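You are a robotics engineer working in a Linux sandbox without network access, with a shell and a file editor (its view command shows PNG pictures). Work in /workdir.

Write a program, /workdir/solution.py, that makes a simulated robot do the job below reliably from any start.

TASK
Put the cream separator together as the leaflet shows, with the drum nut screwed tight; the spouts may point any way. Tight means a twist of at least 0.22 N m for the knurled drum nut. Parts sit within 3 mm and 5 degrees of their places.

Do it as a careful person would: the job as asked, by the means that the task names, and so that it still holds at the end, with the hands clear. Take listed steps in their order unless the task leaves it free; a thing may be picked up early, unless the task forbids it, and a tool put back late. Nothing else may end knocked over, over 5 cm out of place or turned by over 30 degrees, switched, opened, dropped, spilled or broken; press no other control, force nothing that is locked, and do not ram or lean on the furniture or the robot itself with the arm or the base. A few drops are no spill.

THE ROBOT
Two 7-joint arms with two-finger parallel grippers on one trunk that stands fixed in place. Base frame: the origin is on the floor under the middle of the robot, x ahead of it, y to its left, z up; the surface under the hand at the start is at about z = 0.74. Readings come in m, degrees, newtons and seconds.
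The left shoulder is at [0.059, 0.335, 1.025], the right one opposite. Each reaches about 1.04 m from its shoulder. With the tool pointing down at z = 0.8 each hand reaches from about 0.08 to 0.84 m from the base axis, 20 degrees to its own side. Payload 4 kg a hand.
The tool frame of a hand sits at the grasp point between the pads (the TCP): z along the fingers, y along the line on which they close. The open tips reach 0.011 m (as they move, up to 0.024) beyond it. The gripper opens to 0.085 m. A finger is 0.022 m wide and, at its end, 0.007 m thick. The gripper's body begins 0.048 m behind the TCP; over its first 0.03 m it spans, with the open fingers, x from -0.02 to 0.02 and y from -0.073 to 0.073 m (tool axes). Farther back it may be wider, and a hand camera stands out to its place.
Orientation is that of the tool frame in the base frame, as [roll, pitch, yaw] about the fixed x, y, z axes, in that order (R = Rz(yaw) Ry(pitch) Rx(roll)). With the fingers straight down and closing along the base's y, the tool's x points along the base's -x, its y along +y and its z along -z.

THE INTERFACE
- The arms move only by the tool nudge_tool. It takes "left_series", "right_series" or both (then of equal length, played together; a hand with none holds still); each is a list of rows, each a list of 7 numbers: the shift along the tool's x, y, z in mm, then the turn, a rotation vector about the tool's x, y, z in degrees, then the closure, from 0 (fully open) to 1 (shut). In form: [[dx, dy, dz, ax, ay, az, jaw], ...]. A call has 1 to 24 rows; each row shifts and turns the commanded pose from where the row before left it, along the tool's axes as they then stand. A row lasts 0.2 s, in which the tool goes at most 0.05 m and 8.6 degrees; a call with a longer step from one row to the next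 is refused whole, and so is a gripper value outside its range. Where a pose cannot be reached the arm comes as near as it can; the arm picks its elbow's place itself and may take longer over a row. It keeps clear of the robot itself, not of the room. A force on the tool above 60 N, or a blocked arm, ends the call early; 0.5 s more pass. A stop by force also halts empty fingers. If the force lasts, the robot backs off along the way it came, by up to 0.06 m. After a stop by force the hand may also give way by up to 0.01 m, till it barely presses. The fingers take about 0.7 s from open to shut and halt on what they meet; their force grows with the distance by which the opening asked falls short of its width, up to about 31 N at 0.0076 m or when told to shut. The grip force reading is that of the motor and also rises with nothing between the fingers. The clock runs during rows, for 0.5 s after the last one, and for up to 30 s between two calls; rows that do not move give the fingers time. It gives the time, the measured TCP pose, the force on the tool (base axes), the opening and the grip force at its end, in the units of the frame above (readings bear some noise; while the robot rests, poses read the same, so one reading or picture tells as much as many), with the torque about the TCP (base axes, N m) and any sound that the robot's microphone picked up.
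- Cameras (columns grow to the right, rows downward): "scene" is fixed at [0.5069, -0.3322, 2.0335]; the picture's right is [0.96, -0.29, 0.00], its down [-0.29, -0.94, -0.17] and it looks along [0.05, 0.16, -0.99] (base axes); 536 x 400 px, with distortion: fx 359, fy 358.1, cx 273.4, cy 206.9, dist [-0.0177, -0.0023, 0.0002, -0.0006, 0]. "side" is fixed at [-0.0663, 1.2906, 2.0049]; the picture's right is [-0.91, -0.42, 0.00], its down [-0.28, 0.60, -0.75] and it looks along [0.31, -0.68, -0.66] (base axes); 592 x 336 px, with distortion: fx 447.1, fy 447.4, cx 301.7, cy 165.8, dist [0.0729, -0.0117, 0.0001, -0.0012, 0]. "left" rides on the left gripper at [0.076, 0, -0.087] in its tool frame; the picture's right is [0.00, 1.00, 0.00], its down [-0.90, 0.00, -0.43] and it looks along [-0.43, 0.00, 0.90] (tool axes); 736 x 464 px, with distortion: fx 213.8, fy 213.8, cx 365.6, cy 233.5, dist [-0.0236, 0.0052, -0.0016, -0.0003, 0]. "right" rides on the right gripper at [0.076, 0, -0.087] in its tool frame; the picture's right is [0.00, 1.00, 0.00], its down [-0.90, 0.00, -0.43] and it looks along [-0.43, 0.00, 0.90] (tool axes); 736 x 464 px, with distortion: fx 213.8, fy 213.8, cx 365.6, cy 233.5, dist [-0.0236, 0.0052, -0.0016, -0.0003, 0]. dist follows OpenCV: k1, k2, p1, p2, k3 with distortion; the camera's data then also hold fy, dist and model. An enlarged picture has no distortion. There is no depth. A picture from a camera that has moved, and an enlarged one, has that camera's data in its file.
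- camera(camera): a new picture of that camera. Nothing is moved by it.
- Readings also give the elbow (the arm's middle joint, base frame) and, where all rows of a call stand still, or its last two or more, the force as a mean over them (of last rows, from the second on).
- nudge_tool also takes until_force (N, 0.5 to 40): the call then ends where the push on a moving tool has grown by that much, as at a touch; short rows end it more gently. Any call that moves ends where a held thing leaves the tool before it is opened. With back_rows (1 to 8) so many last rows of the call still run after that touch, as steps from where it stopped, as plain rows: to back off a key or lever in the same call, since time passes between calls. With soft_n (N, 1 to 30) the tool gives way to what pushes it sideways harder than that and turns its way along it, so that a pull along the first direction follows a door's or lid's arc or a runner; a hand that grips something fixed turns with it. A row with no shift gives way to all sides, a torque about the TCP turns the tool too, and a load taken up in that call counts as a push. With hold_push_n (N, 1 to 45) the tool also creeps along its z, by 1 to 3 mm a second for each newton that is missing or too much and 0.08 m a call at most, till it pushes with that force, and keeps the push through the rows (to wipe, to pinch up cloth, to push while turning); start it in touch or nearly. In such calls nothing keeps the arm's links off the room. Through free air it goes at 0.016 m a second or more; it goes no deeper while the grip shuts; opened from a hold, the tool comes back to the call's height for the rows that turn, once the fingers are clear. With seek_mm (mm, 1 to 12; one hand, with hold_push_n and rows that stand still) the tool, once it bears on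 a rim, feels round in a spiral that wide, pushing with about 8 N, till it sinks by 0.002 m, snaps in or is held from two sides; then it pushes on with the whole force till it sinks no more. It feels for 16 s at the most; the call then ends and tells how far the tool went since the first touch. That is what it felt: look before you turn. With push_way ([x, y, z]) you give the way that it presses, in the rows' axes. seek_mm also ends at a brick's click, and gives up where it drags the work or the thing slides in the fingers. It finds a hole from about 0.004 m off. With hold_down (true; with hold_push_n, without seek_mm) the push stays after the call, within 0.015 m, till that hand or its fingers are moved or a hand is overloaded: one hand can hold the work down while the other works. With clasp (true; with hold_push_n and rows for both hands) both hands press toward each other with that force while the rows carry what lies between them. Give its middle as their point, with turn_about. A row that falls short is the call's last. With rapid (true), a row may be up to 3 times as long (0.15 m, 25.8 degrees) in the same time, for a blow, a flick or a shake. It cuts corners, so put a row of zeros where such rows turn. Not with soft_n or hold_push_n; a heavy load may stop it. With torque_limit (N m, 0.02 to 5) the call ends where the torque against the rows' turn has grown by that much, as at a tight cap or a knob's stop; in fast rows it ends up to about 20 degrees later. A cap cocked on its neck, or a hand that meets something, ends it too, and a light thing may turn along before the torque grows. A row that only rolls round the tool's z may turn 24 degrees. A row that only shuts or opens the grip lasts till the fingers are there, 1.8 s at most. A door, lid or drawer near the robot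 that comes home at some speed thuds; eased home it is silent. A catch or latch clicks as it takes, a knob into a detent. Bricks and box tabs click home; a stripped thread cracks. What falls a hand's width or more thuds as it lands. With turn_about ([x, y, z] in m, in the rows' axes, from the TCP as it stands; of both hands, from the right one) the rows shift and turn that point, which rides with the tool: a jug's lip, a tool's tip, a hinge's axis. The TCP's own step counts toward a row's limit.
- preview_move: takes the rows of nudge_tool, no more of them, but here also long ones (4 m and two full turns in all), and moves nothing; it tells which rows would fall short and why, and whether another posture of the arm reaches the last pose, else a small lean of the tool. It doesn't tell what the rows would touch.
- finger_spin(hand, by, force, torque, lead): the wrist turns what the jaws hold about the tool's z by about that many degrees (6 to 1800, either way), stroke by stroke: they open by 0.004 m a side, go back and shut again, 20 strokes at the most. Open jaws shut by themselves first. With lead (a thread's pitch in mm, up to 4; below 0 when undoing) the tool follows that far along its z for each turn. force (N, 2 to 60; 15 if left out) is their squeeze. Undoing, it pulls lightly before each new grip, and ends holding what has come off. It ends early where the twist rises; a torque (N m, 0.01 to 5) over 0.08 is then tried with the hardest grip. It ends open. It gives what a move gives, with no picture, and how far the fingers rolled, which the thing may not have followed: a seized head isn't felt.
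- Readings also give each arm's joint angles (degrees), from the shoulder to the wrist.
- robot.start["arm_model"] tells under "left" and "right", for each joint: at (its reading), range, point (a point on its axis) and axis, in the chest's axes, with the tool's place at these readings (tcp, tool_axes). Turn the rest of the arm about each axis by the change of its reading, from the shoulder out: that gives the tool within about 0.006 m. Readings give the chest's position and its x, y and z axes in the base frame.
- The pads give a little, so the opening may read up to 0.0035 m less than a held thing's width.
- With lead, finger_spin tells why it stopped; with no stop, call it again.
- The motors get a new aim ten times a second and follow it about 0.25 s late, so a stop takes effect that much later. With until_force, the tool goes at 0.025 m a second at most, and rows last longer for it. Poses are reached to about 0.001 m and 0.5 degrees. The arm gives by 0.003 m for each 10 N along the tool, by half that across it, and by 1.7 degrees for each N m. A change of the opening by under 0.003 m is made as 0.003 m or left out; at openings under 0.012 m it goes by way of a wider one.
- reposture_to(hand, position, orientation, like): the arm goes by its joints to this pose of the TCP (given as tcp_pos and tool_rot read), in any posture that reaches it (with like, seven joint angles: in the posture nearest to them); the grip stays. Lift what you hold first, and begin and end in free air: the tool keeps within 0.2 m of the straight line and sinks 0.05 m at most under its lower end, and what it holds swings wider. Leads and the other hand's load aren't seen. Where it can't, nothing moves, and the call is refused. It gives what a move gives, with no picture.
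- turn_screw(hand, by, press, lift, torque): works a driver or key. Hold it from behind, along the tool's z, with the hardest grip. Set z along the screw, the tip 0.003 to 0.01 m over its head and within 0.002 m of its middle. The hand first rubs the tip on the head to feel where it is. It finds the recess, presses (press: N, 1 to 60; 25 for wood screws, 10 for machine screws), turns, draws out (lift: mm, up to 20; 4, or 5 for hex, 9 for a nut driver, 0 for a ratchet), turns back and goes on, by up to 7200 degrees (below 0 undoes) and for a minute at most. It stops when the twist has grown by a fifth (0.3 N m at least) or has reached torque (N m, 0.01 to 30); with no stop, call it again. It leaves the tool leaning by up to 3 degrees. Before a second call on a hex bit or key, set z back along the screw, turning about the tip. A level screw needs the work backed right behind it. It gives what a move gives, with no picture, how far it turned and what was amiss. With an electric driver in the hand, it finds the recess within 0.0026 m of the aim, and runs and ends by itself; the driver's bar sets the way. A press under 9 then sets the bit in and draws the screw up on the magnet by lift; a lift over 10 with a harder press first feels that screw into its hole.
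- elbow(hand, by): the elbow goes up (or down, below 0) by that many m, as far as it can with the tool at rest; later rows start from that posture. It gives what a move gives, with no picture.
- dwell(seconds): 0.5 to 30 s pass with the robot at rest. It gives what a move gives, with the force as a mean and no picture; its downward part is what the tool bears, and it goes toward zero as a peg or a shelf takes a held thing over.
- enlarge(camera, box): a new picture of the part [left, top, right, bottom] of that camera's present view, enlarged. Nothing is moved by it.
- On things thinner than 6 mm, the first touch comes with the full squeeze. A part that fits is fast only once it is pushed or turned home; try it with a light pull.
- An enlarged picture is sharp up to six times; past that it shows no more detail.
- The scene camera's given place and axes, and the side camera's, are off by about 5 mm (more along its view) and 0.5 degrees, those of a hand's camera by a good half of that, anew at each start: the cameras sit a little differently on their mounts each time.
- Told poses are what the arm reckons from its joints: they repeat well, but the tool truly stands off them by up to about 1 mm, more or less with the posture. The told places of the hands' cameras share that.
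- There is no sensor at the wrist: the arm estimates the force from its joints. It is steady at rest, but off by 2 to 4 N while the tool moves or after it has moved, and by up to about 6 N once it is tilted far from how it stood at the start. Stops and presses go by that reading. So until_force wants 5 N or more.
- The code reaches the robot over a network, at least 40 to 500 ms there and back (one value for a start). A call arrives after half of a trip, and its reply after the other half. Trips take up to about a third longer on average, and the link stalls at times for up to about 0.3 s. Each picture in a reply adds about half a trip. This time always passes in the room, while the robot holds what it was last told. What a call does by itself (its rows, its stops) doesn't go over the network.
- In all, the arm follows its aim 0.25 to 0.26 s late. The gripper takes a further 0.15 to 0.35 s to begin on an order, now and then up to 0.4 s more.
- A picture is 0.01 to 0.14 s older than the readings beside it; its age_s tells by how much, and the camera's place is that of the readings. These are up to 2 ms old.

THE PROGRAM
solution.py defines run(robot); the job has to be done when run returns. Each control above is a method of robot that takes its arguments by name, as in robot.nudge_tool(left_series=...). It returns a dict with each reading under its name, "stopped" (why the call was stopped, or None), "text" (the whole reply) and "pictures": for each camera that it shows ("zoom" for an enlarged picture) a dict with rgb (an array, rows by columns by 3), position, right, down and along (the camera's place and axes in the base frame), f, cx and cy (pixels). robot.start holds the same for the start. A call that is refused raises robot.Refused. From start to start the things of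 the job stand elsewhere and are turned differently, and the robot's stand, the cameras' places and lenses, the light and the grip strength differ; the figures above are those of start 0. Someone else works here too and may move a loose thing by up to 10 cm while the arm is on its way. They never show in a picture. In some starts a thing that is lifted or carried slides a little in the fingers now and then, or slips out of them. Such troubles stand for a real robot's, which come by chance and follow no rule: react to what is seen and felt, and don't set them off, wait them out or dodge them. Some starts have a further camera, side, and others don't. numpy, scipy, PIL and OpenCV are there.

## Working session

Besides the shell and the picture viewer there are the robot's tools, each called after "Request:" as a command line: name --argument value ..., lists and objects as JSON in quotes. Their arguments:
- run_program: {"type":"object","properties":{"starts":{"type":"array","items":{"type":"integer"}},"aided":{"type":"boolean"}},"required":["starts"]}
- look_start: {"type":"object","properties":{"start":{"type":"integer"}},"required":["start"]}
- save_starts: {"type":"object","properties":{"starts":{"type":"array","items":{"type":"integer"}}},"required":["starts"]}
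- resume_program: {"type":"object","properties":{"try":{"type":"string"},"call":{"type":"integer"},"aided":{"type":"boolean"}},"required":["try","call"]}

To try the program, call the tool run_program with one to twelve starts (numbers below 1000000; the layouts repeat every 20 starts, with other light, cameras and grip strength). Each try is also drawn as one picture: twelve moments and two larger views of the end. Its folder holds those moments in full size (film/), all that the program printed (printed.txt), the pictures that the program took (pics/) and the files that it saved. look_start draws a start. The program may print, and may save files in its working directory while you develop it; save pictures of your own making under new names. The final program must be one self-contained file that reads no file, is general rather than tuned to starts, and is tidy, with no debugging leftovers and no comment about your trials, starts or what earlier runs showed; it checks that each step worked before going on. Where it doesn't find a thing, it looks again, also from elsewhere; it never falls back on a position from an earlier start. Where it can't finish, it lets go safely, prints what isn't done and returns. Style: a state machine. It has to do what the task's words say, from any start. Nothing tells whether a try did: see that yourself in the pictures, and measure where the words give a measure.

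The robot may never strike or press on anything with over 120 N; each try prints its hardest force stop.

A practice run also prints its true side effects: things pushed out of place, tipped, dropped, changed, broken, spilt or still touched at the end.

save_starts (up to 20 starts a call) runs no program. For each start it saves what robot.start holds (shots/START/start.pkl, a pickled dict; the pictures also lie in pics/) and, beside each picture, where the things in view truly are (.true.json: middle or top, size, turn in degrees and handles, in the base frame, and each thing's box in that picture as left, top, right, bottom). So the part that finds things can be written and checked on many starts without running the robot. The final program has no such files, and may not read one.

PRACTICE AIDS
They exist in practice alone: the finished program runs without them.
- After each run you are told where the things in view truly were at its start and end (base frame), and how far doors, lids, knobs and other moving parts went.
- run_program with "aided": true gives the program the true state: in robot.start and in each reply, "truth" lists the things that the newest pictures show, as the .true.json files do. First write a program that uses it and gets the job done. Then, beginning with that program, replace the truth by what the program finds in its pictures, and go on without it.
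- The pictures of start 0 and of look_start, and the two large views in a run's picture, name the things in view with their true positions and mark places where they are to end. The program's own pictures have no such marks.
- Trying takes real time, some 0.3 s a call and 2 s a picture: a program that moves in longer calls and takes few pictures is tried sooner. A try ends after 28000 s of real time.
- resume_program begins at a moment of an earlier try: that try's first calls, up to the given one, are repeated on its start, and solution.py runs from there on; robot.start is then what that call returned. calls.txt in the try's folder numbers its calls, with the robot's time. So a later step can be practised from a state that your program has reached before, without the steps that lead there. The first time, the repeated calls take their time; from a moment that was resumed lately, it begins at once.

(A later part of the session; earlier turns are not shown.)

```bash
cd /workdir && wc -l src/*.py dev/*.py && cat src/10_geom.py src/15_shapes.py src/20_arm.py
```

```text
    76 src/10_geom.py
   171 src/15_shapes.py
   197 src/20_arm.py
   179 src/30_vision.py
   224 src/35_find.py
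   200 src/40_plan.py
   416 src/50_job.py
    13 dev/alltruth.py
    14 dev/build.py
     4 dev/cal1.py
    26 dev/cal2.py
    25 dev/cam.py
    15 dev/env.py
    95 dev/hooks.py
    72 dev/lib0.py
    41 dev/meas.py
    15 dev/mont.py
    42 dev/rz.py
    28 dev/rz2.py
    45 dev/rz3.py
    30 dev/show.py
    21 dev/side.py
    22 dev/t1.py
     8 dev/t10.py
    32 dev/t11.py
    10 dev/t12.py
     8 dev/t2.py
    26 dev/t3.py
    36 dev/t4.py
    29 dev/t5.py
    15 dev/t6.py
    14 dev/t7.py
    13 dev/t8.py
     5 dev/t9.py
    27 dev/x_screw.py
  2194 total
"""Puts the cream separator together as its leaflet shows.

The hand cameras find every part by fitting its known circular edges. Each part is taken
with the hand, heading and lean that reach both it and the separator, is measured again in
the fingers, is lowered by touch, and is checked on its seat before the next one follows.
Lengths are in metres unless a table says millimetres; angles are in degrees.
"""
from enum import Enum, auto
from itertools import product

import cv2
import numpy as np
from scipy.spatial.transform import Rotation

MM = 0.001
TABLE = 0.74
UP = np.array([0.0, 0.0, 1.0])
HANDS = ("left", "right")


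class Trouble(Exception):
    """A step did not work; the message says how."""


# ---------------------------------------------------------------- rotations

def turn(vector):
    """Rotation matrix of a rotation vector given in degrees."""
    return Rotation.from_rotvec(np.radians(vector)).as_matrix()


def turn_vector(matrix):
    return np.degrees(Rotation.from_matrix(matrix).as_rotvec())


def unit(v):
    return v / np.maximum(np.linalg.norm(v, axis=-1, keepdims=True), 1e-12)


def level(heading):
    """Horizontal unit vector(s) that point to a heading."""
    a = np.radians(heading)
    return np.stack([np.cos(a), np.sin(a), np.zeros_like(a)], axis=-1)


def heading_of(v):
    return np.degrees(np.arctan2(v[..., 1], v[..., 0]))


def wrap(angle):
    return (angle + 180.0) % 360.0 - 180.0


def attitude(heading, lean):
    """Tool axes with the camera side to `heading` and the fingers leaning that way."""
    heading, lean = np.broadcast_arrays(np.asarray(heading, float), np.radians(lean))
    out, lean = level(heading), lean[..., None]
    x = out * np.cos(lean) + UP * np.sin(lean)
    z = out * np.sin(lean) - UP * np.cos(lean)
    return np.stack([x, np.cross(z, x), z], axis=-1)


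def tool_heading(axes):
    return heading_of(axes[..., 1]) + 90.0


def swing(start, end):
    """The shortest rotation that takes one unit vector to another."""
    axis = np.cross(start, end)
    return turn(unit(axis) * np.degrees(np.arctan2(np.linalg.norm(axis), start @ end)))


def signed_angle(a, b, axis):
    return np.degrees(np.arctan2((np.cross(a, b) * axis).sum(-1), (a * b).sum(-1)))


# ---------------------------------------------------------------- the parts' shapes

def box_points(low, high, spacing):
    """Points on the faces of a box."""
    counts = np.ceil(np.subtract(high, low) / spacing).astype(int) + 1
    index = np.indices(counts).reshape(3, -1).T
    index = index[((index == 0) | (index == counts - 1)).any(axis=1)]
    return low + index / np.maximum(counts - 1, 1) * np.subtract(high, low)


def box_silhouette(box, camera):
    """The edges of a box between a face that a camera sees and one that it doesn't."""
    facing = np.array([camera < box[0], camera > box[1]])
    for along in range(3):
        a, b = (along + 1) % 3, (along + 2) % 3
        for side_a, side_b in np.ndindex(2, 2):
            if facing[side_a, a] != facing[side_b, b]:
                line = box * 0.85 + box[::-1] * 0.15
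                line[:, a], line[:, b] = box[side_a, a], box[side_b, b]
                yield line


def ring(radius, height, count):
    around = level((np.arange(count) + 0.5) * 360.0 / count)
    return radius * around + height * UP, np.cross(UP, around)


class Shape:
    """A body that is round about its z axis, but for some boxes. All arguments are in mm.

    outline: (radius, height) corners of its section; circles: its sharp round edges;
    flanks: smooth sides whose silhouettes show; boxes: (low, high) corners, whose silhouettes
    count if the body has no paint; paint: (radius, height, colour) of a face seen from above.
    """
    CELL = 0.5 * MM

    def __init__(self, name, outline=(), circles=(), flanks=(), boxes=(), paint=None):
        self.name, self.paint = name, paint
        self.outline = np.reshape(outline, (-1, 2)) * MM
        self.circles = np.reshape(circles, (-1, 2)) * MM
        self.flanks = np.reshape(flanks, (-1, 2, 2)) * MM
        self.boxes = np.reshape(boxes, (-1, 2, 3)) * MM
        self.radius, self.height = self.outline.max(axis=0, initial=0.0)
        self.section = np.zeros((int(self.height / self.CELL) + 3,
                                 int(self.radius / self.CELL) + 3), np.uint8)
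        if len(outline):
            cv2.fillPoly(self.section, [np.int32(np.round(self.outline / self.CELL)) + [0, 1]], 1)
            self.section = cv2.erode(self.section, np.ones((3, 3), np.uint8))
        self.cloud = self.surface(1.8 * MM)
        self.probe = self.surface(7 * MM)
        self.size = np.linalg.norm(self.probe, axis=1).max()

    def surface(self, spacing):
        points = [box_points(low, high, spacing) for low, high in self.boxes]
        for a, b in zip(self.outline, np.roll(self.outline, -1, axis=0)):
            for r, z in np.linspace(a, b, int(np.linalg.norm(b - a) / spacing) + 1, endpoint=False):
                points.append(ring(r, z, int(2 * np.pi * r / spacing) + 1)[0])
        return np.vstack(points)

    def holds(self, points):
        """Which points lie inside the body."""
        rows, columns = self.section.shape
        row = np.clip(points[..., 2] / self.CELL + 1.5, 0, rows - 1).astype(int)
        radius = np.hypot(points[..., 0], points[..., 1])
        inside = self.section[row, np.minimum(radius / self.CELL + 0.5, columns - 1).astype(int)] > 0
        for low, high in self.boxes:
            inside |= ((points > low + self.CELL) & (points < high - self.CELL)).all(axis=-1)
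        return inside

    def edges(self, camera):
        """Points on the edges that a camera may see, and the edges' directions there."""
        pieces = [ring(r, z, int(np.clip(1.5 * r / MM + 12, 20, 80))) for r, z in self.circles]
        lines = [] if self.paint else [l for box in self.boxes for l in box_silhouette(box, camera)]
        for (r0, z0), (r1, z1) in self.flanks:
            cosine = (r0 + (r1 - r0) * (camera[2] - z0) / (z1 - z0)) / (np.hypot(*camera[:2]) + MM)
            if abs(cosine) < 0.9:
                apart = np.degrees(np.arccos(cosine)) * np.array([-1, 1])
                for out in level(heading_of(camera) + apart):
                    lines.append((r0 * out + z0 * UP, r1 * out + z1 * UP))
        for a, b in lines:
            count = int(np.linalg.norm(b - a) / (3 * MM)) + 2
            pieces.append((np.linspace(a, b, count), np.tile(unit(b - a), (count, 1))))
        return np.vstack([p for p, _ in pieces]), np.vstack([d for _, d in pieces])


def spout(name, inside, circles, nozzle, paint):
    outline = [(58.5, 0), (58.5, 6), (64, 6), (64, 32), (61, 32), (60, 31), *inside]
    return Shape(name, outline, [(64, 32), (60, 31), *circles],
                 boxes=[((63, -13, 4), (64 + nozzle, 13, 24))], paint=paint)


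MOTOR = Shape("motor base",
              [(0, 0), (86, 0), (86, 14), (66, 80), (66, 112), (62, 112), (60, 110), (60, 86),
               (20, 86), (20, 90), (6, 90), (6, 98), (0, 98)],
              [(66, 112), (60, 110), (20, 90)], paint=(40, 86, "red"))
DRUM_BASE = Shape("drum base", [(0, 0), (40, 0), (40, 12), (8, 12), (8, 90), (6, 93), (0, 93)],
                  [(40, 12), (6, 93)], [((8, 20), (8, 76))], paint=(26, 12, "grey"))
DISTRIBUTOR = Shape("distributor",
                    [(8.5, 0), (28, 0), (28, 1), (16, 16), (12, 16), (12, 55), (10.3, 57), (8.5, 57)],
                    [(28, 1), (16, 16), (8.5, 57)], [((12, 20), (12, 52))], paint=(22, 8, "brass"))
DISC = Shape("cone disc", [(12.6, 0), (29, 0), (29, 0.8), (16.7, 16), (12.6, 16)],
             [(29, 0.8), (16.7, 16), (12.6, 16)], paint=(14.7, 16, "grey"))
PARTING_CONE = Shape("parting cone",
                     [(12.6, 0), (29, 0), (29, 0.8), (17.2, 15.5), (17.2, 27), (12.6, 27)],
                     [(29, 0.8), (17, 26.7), (12.6, 27)], paint=(15, 27, "blue"))
HOOD = Shape("drum hood",
             [(8.6, 0), (37.5, 0), (37.5, 38), (20.5, 58), (21.6, 59), (21.6, 68), (8.6, 68)],
             [(21.6, 67.5), (8.6, 68)], [((37.5, 4), (37.5, 34))], paint=(15, 68, "grey"))
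NUT = Shape("drum nut", [(8.4, 0), (17, 0), (17, 16), (8.4, 16)],
            [(16.7, 16), (8.4, 16)], paint=(12.5, 16, "brass"))
SKIM_SPOUT = spout("skim spout", [(60, 9), (44, 9), (44, 28.4), (40.8, 28.4), (40.8, 0)],
                   [(44, 28.4), (40.8, 28.4)], 61, (62.3, 32, "grey"))
CREAM_SPOUT = spout("cream spout", [(60, 10), (48.5, 10), (31, 28.6), (27.7, 28.4), (45, 0)],
                    [(27.7, 28.4)], 46, (40, 20, "yellow"))
CHAMBER = Shape("float chamber",
                [(4.8, 0), (58.5, 0), (58.5, 6), (64, 6), (64, 68), (61, 68), (60, 67), (60, 35.4),
                 (30.7, 35.4), (30.7, 40), (27, 39), (27, 35.4), (4.8, 35.4)],
                [(64, 68), (60, 67), (30.7, 40), (4.8, 35.4)], paint=(16, 35.4, "grey"))
FLOAT = Shape("float", [(0, 0), (26, 0), (26, 18), (24, 20), (0, 20)],
              [(26, 18), (26, 0)], paint=(14, 20, "orange"))
BOWL = Shape("bowl",
             [(7.5, 0), (58.5, 0), (58.5, 6), (64, 6), (64, 15), (100, 62), (100, 102), (96, 102),
              (96, 62), (58, 12), (12, 12), (12, 25), (7.5, 25)],
             [(100, 102), (96, 102), (7.5, 25)], paint=(98, 102, "grey"))
TAP = Shape("tap",
            [(0, 0), (5, 0), (7.2, 5), (7.2, 17.3), (12, 17.3), (12, 21.4), (4.2, 21.4), (4.2, 104), (0, 104)],
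            [(11.9, 17.3), (11.9, 21.4), (5, 0)], [((4.2, 28), (4.2, 100)), ((7.2, 6), (7.2, 16))],
            [((-5.8, -20.9, 103.5), (5.8, 20.9, 121.3))])
STAND = Shape("stand", [(0, 0), (30, 0), (30, 6), (15.5, 6), (15.5, 26), (8.5, 26), (8.5, 6), (0, 6)],
              [(30, 6), (15.5, 26), (8.5, 26)], paint=(23, 6, "wood"))
PEG = Shape("peg", [(0, 0), (11.4, 0), (11.4, 41), (0, 41)], boxes=[((-45, -45, 0), (45, 45, 10))])
LEAFLET = Shape("leaflet", boxes=[((-4, -214, 0), (2, 214, 330))])
NOZZLES = {shape: Shape("nozzle", boxes=shape.boxes / MM) for shape in (SKIM_SPOUT, CREAM_SPOUT)}
PEG_SHELF, PEG_PITCH, TAP_MIDDLE = 23 * MM, 88 * MM, 60.5 * MM

# The leaflet's steps: each part, and the height in mm over the table at which its foot ends.
STEPS = [(MOTOR, 0), (DRUM_BASE, 90), (DISTRIBUTOR, 101.5), *[(DISC, 104 + 3.85 * k) for k in range(8)],
         (PARTING_CONE, 134.8), (HOOD, 101.3), (NUT, 169.1), (SKIM_SPOUT, 106), (CREAM_SPOUT, 131.8),
         (CHAMBER, 158), (FLOAT, 194), (BOWL, 220), (TAP, 227.7)]
ORDER = [shape for shape, _ in STEPS]


class Thing:
    """A shape at a place; `axes` turns the shape's own axes into the base frame."""

    def __init__(self, shape, place, axes=None):
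        self.shape, self.place = shape, np.array(place, float)
        self.axes = np.eye(3) if axes is None else axes

    def to_base(self, points):
        return self.place + points @ self.axes.T

    def to_own(self, points):
        return (points - self.place) @ self.axes

    def carried(self, place, axes):
        """The thing in the base frame, if it is given in a frame that stands at this pose."""
        return Thing(self.shape, place + axes @ self.place, axes @ self.axes)

    def seen_from(self, place, axes):
        return Thing(self.shape, (self.place - place) @ axes, axes.T @ self.axes)

    @property
    def middle(self):
        return self.to_base(self.shape.height / 2 * UP)

    @property
    def tilt(self):
        return float(np.degrees(np.arccos(np.clip(self.axes[2, 2], -1, 1))))


# ---------------------------------------------------------------- the arms

UPPER_ARM, FOREARM, WRIST_TO_TCP = 0.4208, 0.3143, 0.3095
FULL_OPENING = 0.085
CAMERA_PLACE = np.array([0.0763, 0.0, -0.0867])
CAMERA_AXES = np.array([[0.0, 1.0, 0.0], [-0.9026, 0.0, -0.4305], [-0.4305, 0.0, 0.9026]])


def tip_reach(opening):
    """How far the finger tips reach beyond the TCP."""
    return np.sqrt(0.057 ** 2 - (opening / 2 - 0.006) ** 2) - 0.033


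def hand_boxes(opening):
    """Boxes, in the tool frame, round the pads, the gripper's front, and all that is behind it."""
    half, tip = opening / 2 / MM, tip_reach(opening) / MM

    def both_sides(*boxes):
        return [((x0, min(s * y0, s * y1), z0), (x1, max(s * y0, s * y1), z1))
                for (x0, y0, z0), (x1, y1, z1) in boxes for s in (1, -1)]

    pads = both_sides(((-11, half, tip - 7), (11, half + 7, tip)),
                      ((-11, half, tip - 38), (11, half + 13, tip - 7)))
    front = both_sides(((-14, half + 2, tip - 48), (14, half + 22, tip - 38)),
                       ((-19, half, tip - 68), (19, half + 32, tip - 48)))
    front.append(((-20, -40, -70), (20, 40, -48)))
    back = [((-20, -70, -95), (20, 70, -62)), ((-38, -38, -150), (38, 38, -84)),
            ((-55, -20, -120), (-38, 20, -84)), ((38, -13, -120), (98, 13, -83)),
            ((38, -45, -165), (78, 45, -136))]
    return [np.array(boxes) * MM for boxes in (pads, front, back)]


def hand_points(opening):
    """Points on the pads, and points on the rest of the hand and the wrist."""
    pads, front, back = hand_boxes(opening)
    wrist = [ring(0.04 if z > -0.26 else 0.055, z, 12)[0] for z in np.arange(-0.36, -0.15, 0.02)]
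    return (np.vstack([box_points(*box, 0.007) for box in pads]),
            np.vstack([box_points(*box, 0.015) for box in (*front, *back)] + wrist))


class Arm:
    """One arm: its readings, what it can reach, and its moves."""

    def __init__(self, robot, readings, side):
        self.robot, self.readings, self.side = robot, readings, side
        self.outward = 1.0 if side == "left" else -1.0
        model = robot.start["arm_model"][side]
        self.shoulder = np.add(model["point"][1], robot.start["chest position"])
        self.opening, self.load = FULL_OPENING, None
        self.mount, self.offset, self.wood = np.zeros(6), np.zeros(3), None
        self.lens = robot.start["pictures"][side]

    def read(self, name):
        return np.array(self.readings[f"{self.side}_{name}"], float)

    @property
    def place(self):
        return self.read("tcp_pos") + self.offset

    @property
    def axes(self):
        return Rotation.from_euler("xyz", self.read("tool_rot"), degrees=True).as_matrix()

    @property
    def width(self):
        return float(self.read("grip_width"))

    @property
    def held(self):
        """The load, as a thing in the base frame."""
        return self.load.carried(self.place, self.axes)

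    def posture(self, place, axes):
        """Wrist distance and the three wrist angles of poses taken with the elbow up."""
        along = axes[..., 2]
        span = place - WRIST_TO_TCP * along - self.shoulder
        reach = np.linalg.norm(span, axis=-1, keepdims=True)
        out = span / reach
        hinge = unit(np.cross(UP, out))
        run = (UPPER_ARM ** 2 - FOREARM ** 2 + reach ** 2) / (2 * reach)
        rise = np.sqrt(np.maximum(UPPER_ARM ** 2 - run ** 2, 0.0))
        forearm = unit(span - run * out - rise * np.cross(out, hinge))
        pivot = unit(np.cross(forearm, along))
        bend = np.degrees(np.arccos(np.clip((forearm * along).sum(-1), -1, 1)))
        return (reach[..., 0], signed_angle(hinge, pivot, forearm), bend,
                signed_angle(-pivot, axes[..., 1], along))

    def ease(self, place, axes):
        """Room that poses leave to the arm's limits: below 0 none, from 1 on plenty."""
        reach, twist, bend, roll = self.posture(place, axes)
        ahead = place[..., 0] - WRIST_TO_TCP * axes[..., 0, 2]
        return np.min([(0.728 - reach) / 0.035, (reach - 0.27) / 0.06, (113 - bend) / 12,
                       (bend - 14) / 20, (125 - abs(twist)) / 40, (160 - abs(roll)) / 50,
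                       (ahead - 0.17) / 0.08], axis=0)

    def winding(self, place, axes):
        """Heading of the tool, counted from the direction in which the arm reaches."""
        wrist = place - WRIST_TO_TCP * axes[..., 2] - self.shoulder
        return wrap(tool_heading(axes) - heading_of(wrist)), heading_of(wrist)

    def line(self, start, end, step=0.045, angle=8.0):
        """Poses from start (left out) to end, turning the way that the wrist allows."""
        (p0, a0), (p1, a1) = start, end
        (w0, b0), (w1, b1) = self.winding(p0, a0), self.winding(p1, a1)
        sweep = (w1 + b1) - (w0 + b0)
        if abs(wrap(sweep)) < 20:
            sweep = wrap(sweep)
        rest = turn_vector(a0.T @ turn(-sweep * UP) @ a1)
        count = int(np.ceil(max(np.linalg.norm(p1 - p0) / step, 1e-6,
                                np.linalg.norm(sweep * (a0.T @ UP) + rest) / angle,
                                np.linalg.norm(sweep * (a1.T @ UP) + rest) / angle)))
        share = np.arange(1, count + 1)[:, None] / count
        axes = turn(share * sweep * UP) @ a0 @ turn(share * rest)
        return list(zip(p0 + share * (p1 - p0), axes))

    def row(self, shift=(0, 0, 0), rotation=(0, 0, 0)):
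        closure = np.clip(1 - self.opening / FULL_OPENING, 0, 1)
        return [float(v) for v in (*np.divide(shift, MM), *rotation, closure)]

    def rows(self, poses):
        p0, a0, rows = self.place, self.axes, []
        for p1, a1 in poses:
            rows.append(self.row(a0.T @ (p1 - p0), turn_vector(a0.T @ a1)))
            p0, a0 = p1, a1
        return rows

    def call(self, control, **arguments):
        reply = getattr(self.robot, control)(**arguments)
        self.readings.update(reply)
        return reply

    def play(self, rows, **options):
        """Runs rows; returns why they were stopped, or None."""
        for first in range(0, len(rows), 24):
            series = {f"{self.side}_series": rows[first:first + 24]}
            stopped = self.call("nudge_tool", **series, **options)["stopped"]
            if stopped:
                return stopped
        return None

    def move(self, *waypoints, step=0.045, **options):
        """Goes through (place, axes) waypoints; returns why it was stopped, or None."""
        poses, last = [], (self.place, self.axes)
        for waypoint in waypoints:
            poses += self.line(last, waypoint, step)
            last = waypoint
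        return self.play(self.rows(poses), **options)

    def grip(self, opening):
        self.opening = opening
        self.play([self.row()])

    def miss(self, place, axes):
        """How far the tool is from a pose, in metres and degrees."""
        return np.linalg.norm(place - self.place), np.linalg.norm(turn_vector(self.axes.T @ axes))

    def repose(self, place, axes):
        """Goes to a pose by the joints, in the posture with the elbow up."""
        reach, twist, bend, roll = self.posture(place, axes)
        span = place - WRIST_TO_TCP * axes[:, 2] - self.shoulder
        raised = np.arccos(np.clip((UPPER_ARM ** 2 + reach ** 2 - FOREARM ** 2) / (2 * UPPER_ARM * reach), -1, 1))
        flexed = np.arccos(np.clip((reach ** 2 - UPPER_ARM ** 2 - FOREARM ** 2) / (2 * UPPER_ARM * FOREARM), -1, 1))
        like = [-self.outward * heading_of(span), np.degrees(np.arccos(span[2] / reach) - raised), 0.0,
                np.degrees(flexed), self.outward * twist, bend, self.outward * roll]
        self.call("reposture_to", hand=self.side, position=place.tolist(), like=[float(a) for a in like],
                  orientation=Rotation.from_matrix(axes).as_euler("xyz", degrees=True).tolist())

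    def look(self, points=None):
        """An enlarged view that takes in some points, or else all that lies ahead of the fingers."""
        size = np.array(self.lens["rgb"].shape[1::-1])
        if points is None:
            box = [0.213 * size[0], 0, 0.787 * size[0], 0.574 * size[1]]
        else:
            seen = ((points - self.place) @ self.axes - CAMERA_PLACE) @ CAMERA_AXES.T
            pixels = self.lens["f"] * seen[:, :2] / np.maximum(seen[:, 2:], 0.02)
            pixels = np.clip(pixels + [self.lens["cx"], self.lens["cy"]], 0, size)
            low, high = pixels.min(axis=0), pixels.max(axis=0)
            half = size / 2 * np.clip(((high - low + 24) / size).max(), 1 / 4.5, 1.0)
            middle = np.clip((low + high) / 2, half, size - half)
            box = [*(middle - half), *(middle + half)]
        picture = self.robot.enlarge(camera=self.side, box=[int(round(v)) for v in box])["pictures"]["zoom"]
        # The picture's own pose is newer than the readings, and the one that sightings refer to.
        axes = np.array([picture[name] for name in ("right", "down", "along")]).T @ CAMERA_AXES
        self.readings[f"{self.side}_tool_rot"] = Rotation.from_matrix(axes).as_euler("xyz", degrees=True)
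        self.offset += picture["position"] - self.axes @ CAMERA_PLACE - self.place
        pads, front, _ = hand_boxes(self.width)
        return View(picture, self, [self.place + box_points(low - MM, high + MM, 1.0) @ self.axes.T
                                    for low, high in (*pads, *front)])

    def swivel(self):
        """How far the elbow has swung from its highest place."""
        out = unit(self.place - WRIST_TO_TCP * self.axes[:, 2] - self.shoulder)
        elbow = self.read("elbow") - self.shoulder
        top, elbow = UP - out * out[2], elbow - out * (out @ elbow)
        return float(signed_angle(top, elbow, out))
```

```bash
cd /workdir && cat src/30_vision.py src/35_find.py
```

```text
# ---------------------------------------------------------------- seeing

def sample(image, pixels):
    pixels = np.float32(pixels)
    flat = pixels.reshape(-1, pixels.shape[-2], 2)
    return cv2.remap(image, flat, None, cv2.INTER_LINEAR).reshape(*pixels.shape[:-1], -1)


def edge_field(rgb):
    """Strength of the edges in a picture, and their directions as doubled angles."""
    smooth = cv2.GaussianBlur(np.float32(rgb), (0, 0), 0.9)
    dx, dy = cv2.Sobel(smooth, -1, 1, 0, scale=1 / 8), cv2.Sobel(smooth, -1, 0, 1, scale=1 / 8)
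    xx, yy, xy = (dx * dx).sum(-1), (dy * dy).sum(-1), (dx * dy).sum(-1)
    power = xx + yy
    floor = 3 * np.median(power[power > 0][::7]) + 6
    scale = cv2.dilate(power, np.ones((3, 3), np.uint8)) + floor
    return np.sqrt(power), np.dstack([xx - yy, 2 * xy]) / scale[..., None]


class View:
    """An enlarged picture from a hand camera, whose mount is off by the arm's `mount`."""

    def __init__(self, picture, arm, blind=None):
        self.rgb, self.arm = picture["rgb"], arm
        self.told_place = np.array(picture["position"], float)
        self.told_axes = np.array([picture[name] for name in ("right", "down", "along")], float)
        self.focal, self.centre = picture["f"], np.array([picture["cx"], picture["cy"]])
        self.strength, self.field = edge_field(self.rgb)
        self.open = np.zeros(self.rgb.shape[:2], np.uint8)
        self.open[3:-3, 3:-3] = 1
        for corners in blind or ():
            pixels = np.int32(np.clip(self.project(corners), -9000, 9000))
            cv2.fillConvexPoly(self.open, cv2.convexHull(pixels), 0)

    def camera(self, mount=None):
        mount = self.arm.mount if mount is None else mount
        return self.told_place + mount[:3] @ self.told_axes, turn(mount[3:]).T @ self.told_axes

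    def project(self, points, mount=None):
        place, axes = self.camera(mount)
        seen = (points - place) @ axes.T
        return self.centre + self.focal * seen[..., :2] / np.maximum(seen[..., 2:], 0.01)

    def shows(self, points, things=()):
        """Which points are in the picture with none of the things before them."""
        shown = sample(self.open, self.project(points))[:, 0] > 0
        rays = unit(self.camera()[0] - points)
        for thing in things:
            ahead = ((thing.place - points) * rays).sum(-1)
            apart = np.linalg.norm(points + ahead[:, None] * rays - thing.place, axis=-1)
            near = np.flatnonzero(shown & (apart < thing.shape.size))
            steps = np.arange(0, 2 * thing.shape.size, 1.5 * MM)
            steps = np.maximum(ahead[near] - thing.shape.size, 1.5 * MM)[:, None] + steps
            path = thing.to_own(points[near])[:, None] + steps[..., None] * (rays[near] @ thing.axes)[:, None]
            shown[near[thing.shape.holds(path).any(axis=1)]] = False
        return shown

    def edges(self, things, others):
        """Visible edge points of things, and second points a little farther along the edges."""
        starts, ends = [], []
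        for thing in things:
            points, directions = thing.shape.edges(thing.to_own(self.camera()[0]))
            starts.append(thing.to_base(points))
            ends.append(thing.to_base(points + 0.2 * MM * directions))
        starts, ends = np.vstack(starts), np.vstack(ends)
        shown = self.shows(starts, [*things, *others])
        return starts[shown], ends[shown]

    def normals(self, starts, ends):
        along = unit(self.project(ends) - self.project(starts))
        return np.stack([along[..., 1], -along[..., 0]], axis=-1)

    def trace(self, points, normals):
        """The picture's edges next to the points: how far along the normals, and how clear."""
        steps = np.arange(-3.0, 3.1, 0.5)
        pixels = self.project(points)[:, None] + steps[:, None] * normals[:, None]
        strength = sample(self.strength, pixels)[..., 0]
        clear = (sample(self.field, pixels) * doubled(normals)[:, None]).sum(-1)
        before, here, after = strength[:, :-2], strength[:, 1:-1], strength[:, 2:]
        peaks = np.where((here >= before) & (here > after), clear[:, 1:-1], 0.0)
        best = np.arange(len(points)), (peaks * np.exp(-steps[1:-1] ** 2 / 8)).argmax(axis=1)
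        bend = np.minimum(before[best] - 2 * here[best] + after[best], -1e-6)
        between = np.clip(0.25 * (before[best] - after[best]) / bend, -0.5, 0.5)
        return steps[1:-1][best[1]] + between, np.maximum(peaks[best], 0.0)

    def colour(self, points):
        return np.median(sample(self.rgb, self.project(points)), axis=0)


def doubled(normals):
    x, y = normals[..., 0], normals[..., 1]
    return np.stack([x * x - y * y, 2 * x * y], axis=-1)


def displaced(points, moves, pivot, frame):
    """Points after each of the moves: a shift and a turn about the pivot, in the frame's axes."""
    rotations = turn(moves[:, 3:] @ frame.T)
    return pivot + (moves[:, :3] @ frame.T)[:, None] + (points - pivot) @ rotations.transpose(0, 2, 1)


def spread(x=0.0, y=0.0, z=0.0, about_x=0.0, about_y=0.0, about_z=0.0):
    """How far a pose may be off, in mm and degrees."""
    return np.array([x * MM, y * MM, z * MM, about_x, about_y, about_z])


class Sighting:
    """Things laid onto the edges in a view by one common move.

    `things` are the moved ones; `shown` is the number of their edge points that nothing hides,
    `count` the number that the picture confirms, and `support` their share.
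    """

    def __init__(self, view, things, others, doubt, pivot=None, frame=np.eye(3)):
        self.view, self.things, self.others = view, list(things), others
        self.pivot = things[0].place if pivot is None else pivot
        self.doubt, self.frame = doubt, frame
        self.support, self.shown, self.count, self.total = 0.0, 0, 0, np.zeros(6)
        if self.search():
            self.settle()

    @property
    def thing(self):
        return self.things[0]

    def shift(self, move):
        rotation, self.total = turn(self.frame @ move[3:]), self.total + move
        pivot = self.pivot + self.frame @ move[:3]
        self.things = [Thing(t.shape, pivot + rotation @ (t.place - self.pivot), rotation @ t.axes)
                       for t in self.things]
        self.pivot = pivot

    def search(self):
        """Finds the pose roughly: the best of many random moves breed finer ones."""
        starts, ends = self.view.edges(self.things, self.others)
        if len(starts) < 8:
            return False
        keep = slice(None, None, len(starts) // 150 + 1)
        starts, normals = starts[keep], self.view.normals(starts, ends)[keep]
        probes = self.view.project(displaced(starts, np.diag(self.doubt), self.pivot, self.frame))
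        probes = ((probes - self.view.project(starts)) * normals).sum(-1)
        pixels = np.sqrt((probes ** 2).sum(axis=0).mean())
        random, best, scale = np.random.default_rng(0), np.zeros((1, 6)), 1.2
        while True:
            moves = np.repeat(best, 720 // len(best), axis=0)
            moves = np.vstack([best, moves + random.normal(size=moves.shape) * self.doubt * scale])
            blur = np.clip(0.22 * pixels * scale, 0.6, 6.0)
            field = sample(cv2.GaussianBlur(self.view.field, (0, 0), blur),
                           self.view.project(displaced(starts, moves, self.pivot, self.frame)))
            score = (field * doubled(normals)).sum(-1).mean(-1)
            score *= 1 - 0.01 * ((moves / (self.doubt + 1e-9)) ** 2).sum(-1)
            best = moves[np.argsort(-score)[:24]]
            if pixels * scale < 0.8:
                self.shift(best[0])
                return True
            scale *= 0.55

    def settle(self):
        """Finds the pose finely, by least squares on the nearest edges."""
        starts, ends = self.view.edges(self.things, self.others)
        if len(starts) < 8:
            return
        for width in (3.0, 2.0, 1.5, 1.5, 1.5):
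            normals = self.view.normals(starts, ends)
            gaps, clear = self.view.trace(starts, normals)
            pixels = self.view.project(starts)
            probes = displaced(starts, np.diag(self.doubt) * 0.01, self.pivot, self.frame)
            slopes = 100 * ((self.view.project(probes) - pixels) * normals).sum(-1)
            weights = clear * np.maximum(1 - (gaps / width) ** 2, 0) ** 2
            step = np.linalg.solve((slopes * weights) @ slopes.T + np.eye(6),
                                   slopes @ (weights * gaps) - self.total / (self.doubt + 1e-9))
            move = step * self.doubt
            starts, ends = (displaced(p, move[None], self.pivot, self.frame)[0] for p in (starts, ends))
            self.shift(move)
        found = (clear > 0.4) & (abs(gaps) < 1.3)
        self.support, self.shown, self.count = float(found.mean()), len(found), int(found.sum())
        self.points, self.normals = starts[found] - self.thing.place, normals[found]
        self.targets = ((pixels * normals).sum(-1) + gaps)[found]


FIELD = np.array([[0.15, -0.85], [1.15, 0.65]])
# Lowest and highest tint of each paint, counted from that of the table's wood.
PAINTS = {"red": ((0.5, -9), (9, 9)), "orange": ((0.25, -9), (0.95, 0.1)),
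          "yellow": ((-0.35, -9), (0.25, -0.2)), "brass": ((-0.4, -9), (0.6, -0.07)),
          "wood": ((-0.2, -0.2), (0.2, 0.25)), "grey": ((-0.65, 0.15), (0.0, 0.9)),
          "blue": ((-9, 0.7), (-0.55, 9))}


class Plan:
    """A view redrawn as a map of the plane at a height; rows run along x and columns along y."""
    CELL = 1.5 * MM

    def __init__(self, view, height=TABLE):
        self.view, self.height, self.eye = view, height, view.camera()[0]
        place, axes = view.camera()
        corners = np.array([[0, 0], [1, 0], [0, 1], [1, 1]]) * view.rgb.shape[1::-1]
        rays = unit(np.c_[(corners - view.centre) / view.focal, np.ones(4)] @ axes)
        ends = place[:2] + rays[:, :2] * (place[2] - height) / np.maximum(-rays[:, 2:], 0.3)
        self.corner = np.maximum(ends.min(axis=0), FIELD[0] - 0.1)
        size = np.maximum((np.minimum(ends.max(axis=0), FIELD[1] + 0.1) - self.corner) / self.CELL, 9)
        pixels = view.project(self.point(np.indices(size.astype(int)).transpose(1, 2, 0)))
        self.rgb = cv2.remap(view.rgb, np.float32(pixels), None, cv2.INTER_LINEAR,
                             borderMode=cv2.BORDER_REPLICATE)
        self.open = sample(view.open, pixels)[..., 0]
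        self.field = edge_field(self.rgb)[1] * self.open[..., None]

    def point(self, cells):
        flat = self.corner + cells * self.CELL
        return np.concatenate([flat, np.full_like(flat[..., :1], self.height)], axis=-1)

    def peaks(self, score, least, apart):
        size = int(apart / self.CELL) | 1
        top = (score >= cv2.dilate(score, np.ones((size, size), np.uint8))) & (score > least)
        cells = np.argwhere(top)
        return cells[np.argsort(-score[top])]

    def round_things(self, shape, rise, most):
        """Likely places of a shape that stands `rise` over the plane."""
        score = np.zeros(self.open.shape, np.float32)
        nadir = (self.eye[:2] - self.corner) / self.CELL
        for radius, height in shape.circles:
            scale = 1 / (1 - (rise + height) / (self.eye[2] - self.height))
            cells = radius * scale / self.CELL
            row, column = np.indices((2 * int(cells + 3) + 1,) * 2) - int(cells + 3)
            band = np.exp(-(np.hypot(row, column) - cells) ** 2 / 1.5)
            kernel = doubled(unit(np.dstack([column, row]))) * (band / band.sum())[..., None]
            match = sum(cv2.filter2D(self.field[..., k], -1, kernel[..., k],
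                                     borderType=cv2.BORDER_CONSTANT) for k in range(2))
            warp = np.c_[np.eye(2) * scale, nadir[::-1] * (1 - scale)]
            score += cv2.warpAffine(cv2.dilate(match, np.ones((3, 3), np.uint8)), warp,
                                    match.shape[::-1], flags=cv2.INTER_LINEAR | cv2.WARP_INVERSE_MAP)
        score = cv2.GaussianBlur(score / len(shape.circles), (0, 0), 1.0)
        return [self.point(cell) + rise * UP for cell in self.peaks(score, 0.17, 0.03)[:most]]

    def stencil(self, image, inside, outside, headings, least):
        """Scores, places and headings at which an image is high inside a pattern and low outside."""
        half = int(abs(np.vstack([inside, outside])).max() * 1.45 / self.CELL) + 2
        image, scores = np.float32(np.where(self.open, image, 0.5)), []
        for heading in headings:
            kernel = np.zeros((2 * half + 1,) * 2, np.float32)
            for points, weight in ((inside, 1.0), (outside, -1.0)):
                cells = np.round(points @ turn(heading * UP)[:2, :2].T / self.CELL).astype(int) + half
                np.add.at(kernel, tuple(cells.T), weight / len(points))
            scores.append(cv2.filter2D(image, -1, kernel) * self.open)
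        best, which = np.max(scores, axis=0), np.argmax(scores, axis=0)
        return [(best[tuple(cell)], self.point(cell), headings[which[tuple(cell)]])
                for cell in self.peaks(best, least, 0.1)[:3]]


def patch(x0, x1, y0, y1):
    """Points all over a rectangle that is given in mm."""
    return np.mgrid[x0:x1 + 0.1:1.5, y0:y1 + 0.1:1.5].reshape(2, -1).T * MM


def tint(rgb):
    """Redness and blueness of colours, whatever their brightness."""
    light = np.log(np.float32(rgb) + 8)
    return light[..., ::2] - light[..., 1:2]


def has_paint(view, thing):
    radius, height, name = thing.shape.paint
    points = thing.to_base(ring(radius * MM, height * MM, 24)[0])
    points = points[view.shows(points, [thing])]
    if len(points) < 4:
        return False
    colour = tint(view.colour(points)) - view.arm.wood
    return bool(np.all((colour > PAINTS[name][0]) & (colour < PAINTS[name][1])))


def merit(sighting):
    return sighting.count * (sighting.support - 0.6)


def sight_round_things(plan, shape, rises, others=()):
    """All sightings in a plan of an upright shape that stands at one of some heights."""
    sightings = []
    for rise in rises:
        for place in plan.round_things(shape, rise, 12 if shape is DISC else 3):
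            if np.all((place[:2] > FIELD[0]) & (place[:2] < FIELD[1])):
                seen = Sighting(plan.view, [Thing(shape, place)], others, spread(1.5, 1.5, 2))
                whole = len(shape.edges(seen.thing.to_own(plan.eye))[0])
                if (seen.support > 0.68 and seen.count > 0.4 * whole
                        and has_paint(plan.view, seen.thing)):
                    seen.height = place[2]
                    sightings.append(seen)
    return sightings


def lying_tap(middle, heading):
    """The tap on the table, where it rests on collar and head; `heading` is from head to tip."""
    along = unit(-level(heading) - 0.055 * UP)
    across = unit(np.cross(along, UP))
    place = np.array([*middle[:2], TABLE + 9.6 * MM]) - TAP_MIDDLE * along
    return Thing(TAP, place, np.stack([np.cross(across, along), across, along], axis=1))


def sight_taps(view, others=()):
    """All sightings of the lying tap, a dark T on a lighter ground."""
    plan, sightings = Plan(view, TABLE + 10 * MM), []
    light = np.float32(plan.rgb.max(axis=-1))
    dark = np.clip(1.6 - 2 * light / (np.median(light[plan.open > 0]) + 1), 0, 1)
    inside = np.vstack([patch(-59, -45, -19, 19), patch(-43, 58, -3, 3), patch(40, 56, -6, 6)])
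    outside = np.vstack([patch(-33, 30, 12, 18), patch(-33, 30, -18, -12), patch(-72, -69, -19, 19)])
    for score, middle, heading in plan.stencil(dark, inside, outside, np.arange(0, 360, 8), 0.5):
        seen = Sighting(view, [lying_tap(middle, heading)], others, spread(2, 2, about_z=3), middle)
        seen.support = (seen.support + 2 * score) / 3 + 0.05
        if seen.support > 0.72 and seen.count > 45:
            sightings.append(seen)
    return sightings


def with_nozzle_found(view, thing):
    """A spout turned so that its nozzle lies on the strip that is least like wood."""
    tip = thing.shape.boxes[0, 1, 0] / MM
    inside = patch(70, tip - 4, -8, 8)
    outside = np.vstack([patch(74, tip, 21, 24), patch(74, tip, -24, -21)])
    turns = turn(np.arange(0, 360, 3)[:, None] * UP)

    def unlike_wood(flat):
        points = thing.place + np.c_[flat, np.full(len(flat), 0.014)] @ turns.transpose(0, 2, 1)
        pixels = view.project(points)
        unlike = np.linalg.norm(tint(sample(view.rgb, pixels)) - view.arm.wood, axis=-1)
        return np.where(sample(view.open, pixels)[..., 0], np.minimum(unlike, 0.4), 0.15).mean(axis=1)

    score = unlike_wood(inside) - unlike_wood(outside)
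    return Thing(thing.shape, thing.place, turns[score.argmax()]), score.max()


def wood_tint(plans):
    """The commonest warm tint in some plans."""
    tints = np.vstack([tint(plan.rgb[plan.open > 0][::5]) for plan in plans])
    counts, reds, blues = np.histogram2d(*tints.T, bins=45, range=[[0, 0.9], [-1.2, -0.3]])
    red, blue = np.unravel_index(cv2.GaussianBlur(counts, (0, 0), 1.5).argmax(), counts.shape)
    return np.array([reds[red], blues[blue]]) + 0.01


def sight_leaflet(view):
    """The leaflet, found by the pale strip along its foot; None if the view doesn't show it."""
    plan = Plan(view)
    pale = np.clip((tint(plan.rgb) - view.arm.wood) @ [-0.5, 1.0] / 0.45, 0, 1)
    ends = np.vstack([patch(2, 14, 222, 280), patch(2, 14, -280, -222)])
    outside = np.vstack([patch(-14, -3, -205, 205), ends, ends, ends])
    for _, place, heading in plan.stencil(pale, patch(2, 14, -205, 205), outside,
                                          np.arange(-30, 31, 2), 0.62):
        return Thing(LEAFLET, place, turn(heading * UP) @ turn([0, 30, 0]))
    return None


def drying_board(cones):
    """The board with its three by three pegs, from the cones that are on it."""
    places = np.array([cone.place for cone in cones]) * [1, 1, 0]
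    gaps = (places[:, None] - places).reshape(-1, 3)
    gaps = gaps[abs(np.linalg.norm(gaps, axis=1) - PEG_PITCH) < 0.005]
    axes = turn(heading_of(level(4 * heading_of(gaps)).sum(axis=0)) / 4 * UP)
    return [Thing(PEG, place + TABLE * UP, axes) for place in places]


def apart(a, b):
    return float(np.linalg.norm((a.place - b.place)[:2]))


def sort_out(sightings):
    """Groups the sightings by thing, best first, and drops those whose room a better one takes."""
    groups, kept = [], []
    for seen in sorted(sightings, key=merit, reverse=True):
        for group in groups:
            if group[0].thing.shape is seen.thing.shape and apart(group[0].thing, seen.thing) < 0.015:
                group.append(seen)
                break
        else:
            groups.append([seen])
    for group in sorted(groups, key=lambda group: -sum(map(merit, group))):
        thing, rivals = group[0].thing, [other[0].thing for other in kept]
        if sum(rival.shape is thing.shape for rival in rivals) < max(ORDER.count(thing.shape), 1) and all(
                apart(thing, rival) > 0.7 * (thing.shape.radius + rival.shape.radius) for rival in rivals):
            kept.append(group)
    return kept


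def calibrate(arm, groups):
    """Finds how a hand camera sits, from groups of sightings of one resting thing each."""
    groups = [[s for s in group if s.view.arm is arm] for group in groups]
    groups = [group for group in groups if group]
    views = list({id(s.view): s.view for group in groups for s in group}.values())
    doubt = np.r_[spread(3, 3, 3, 0.3, 0.3, 0.3), np.tile([0.5 * MM], 3 * len(views)),
                  np.tile([0.02, 0.02, 0.5 * MM], len(groups))]
    normal, right = np.eye(len(doubt)), np.zeros(len(doubt))
    for number, group in enumerate(groups):
        for seen in group:
            points = seen.points + [*group[0].thing.place[:2], seen.height]

            def misses(change):
                pixels = seen.view.project(points + change[6:], change[:6])
                return seen.targets - (pixels * seen.normals).sum(-1)

            now = misses(np.zeros(9))
            slopes = np.array([(now - misses(step)) / 1e-4 for step in np.eye(9) * 1e-4])
            own = np.r_[0:6, 6 + 3 * views.index(seen.view) + np.arange(3),
                        6 + 3 * (len(views) + number) + np.arange(3)]
            slopes = np.vstack([slopes, slopes[6:]]) * doubt[own, None]
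            normal[np.ix_(own, own)] += slopes @ slopes.T
            right[own] += slopes @ now
    arm.mount = (np.linalg.solve(normal, right) * doubt)[:6]
```

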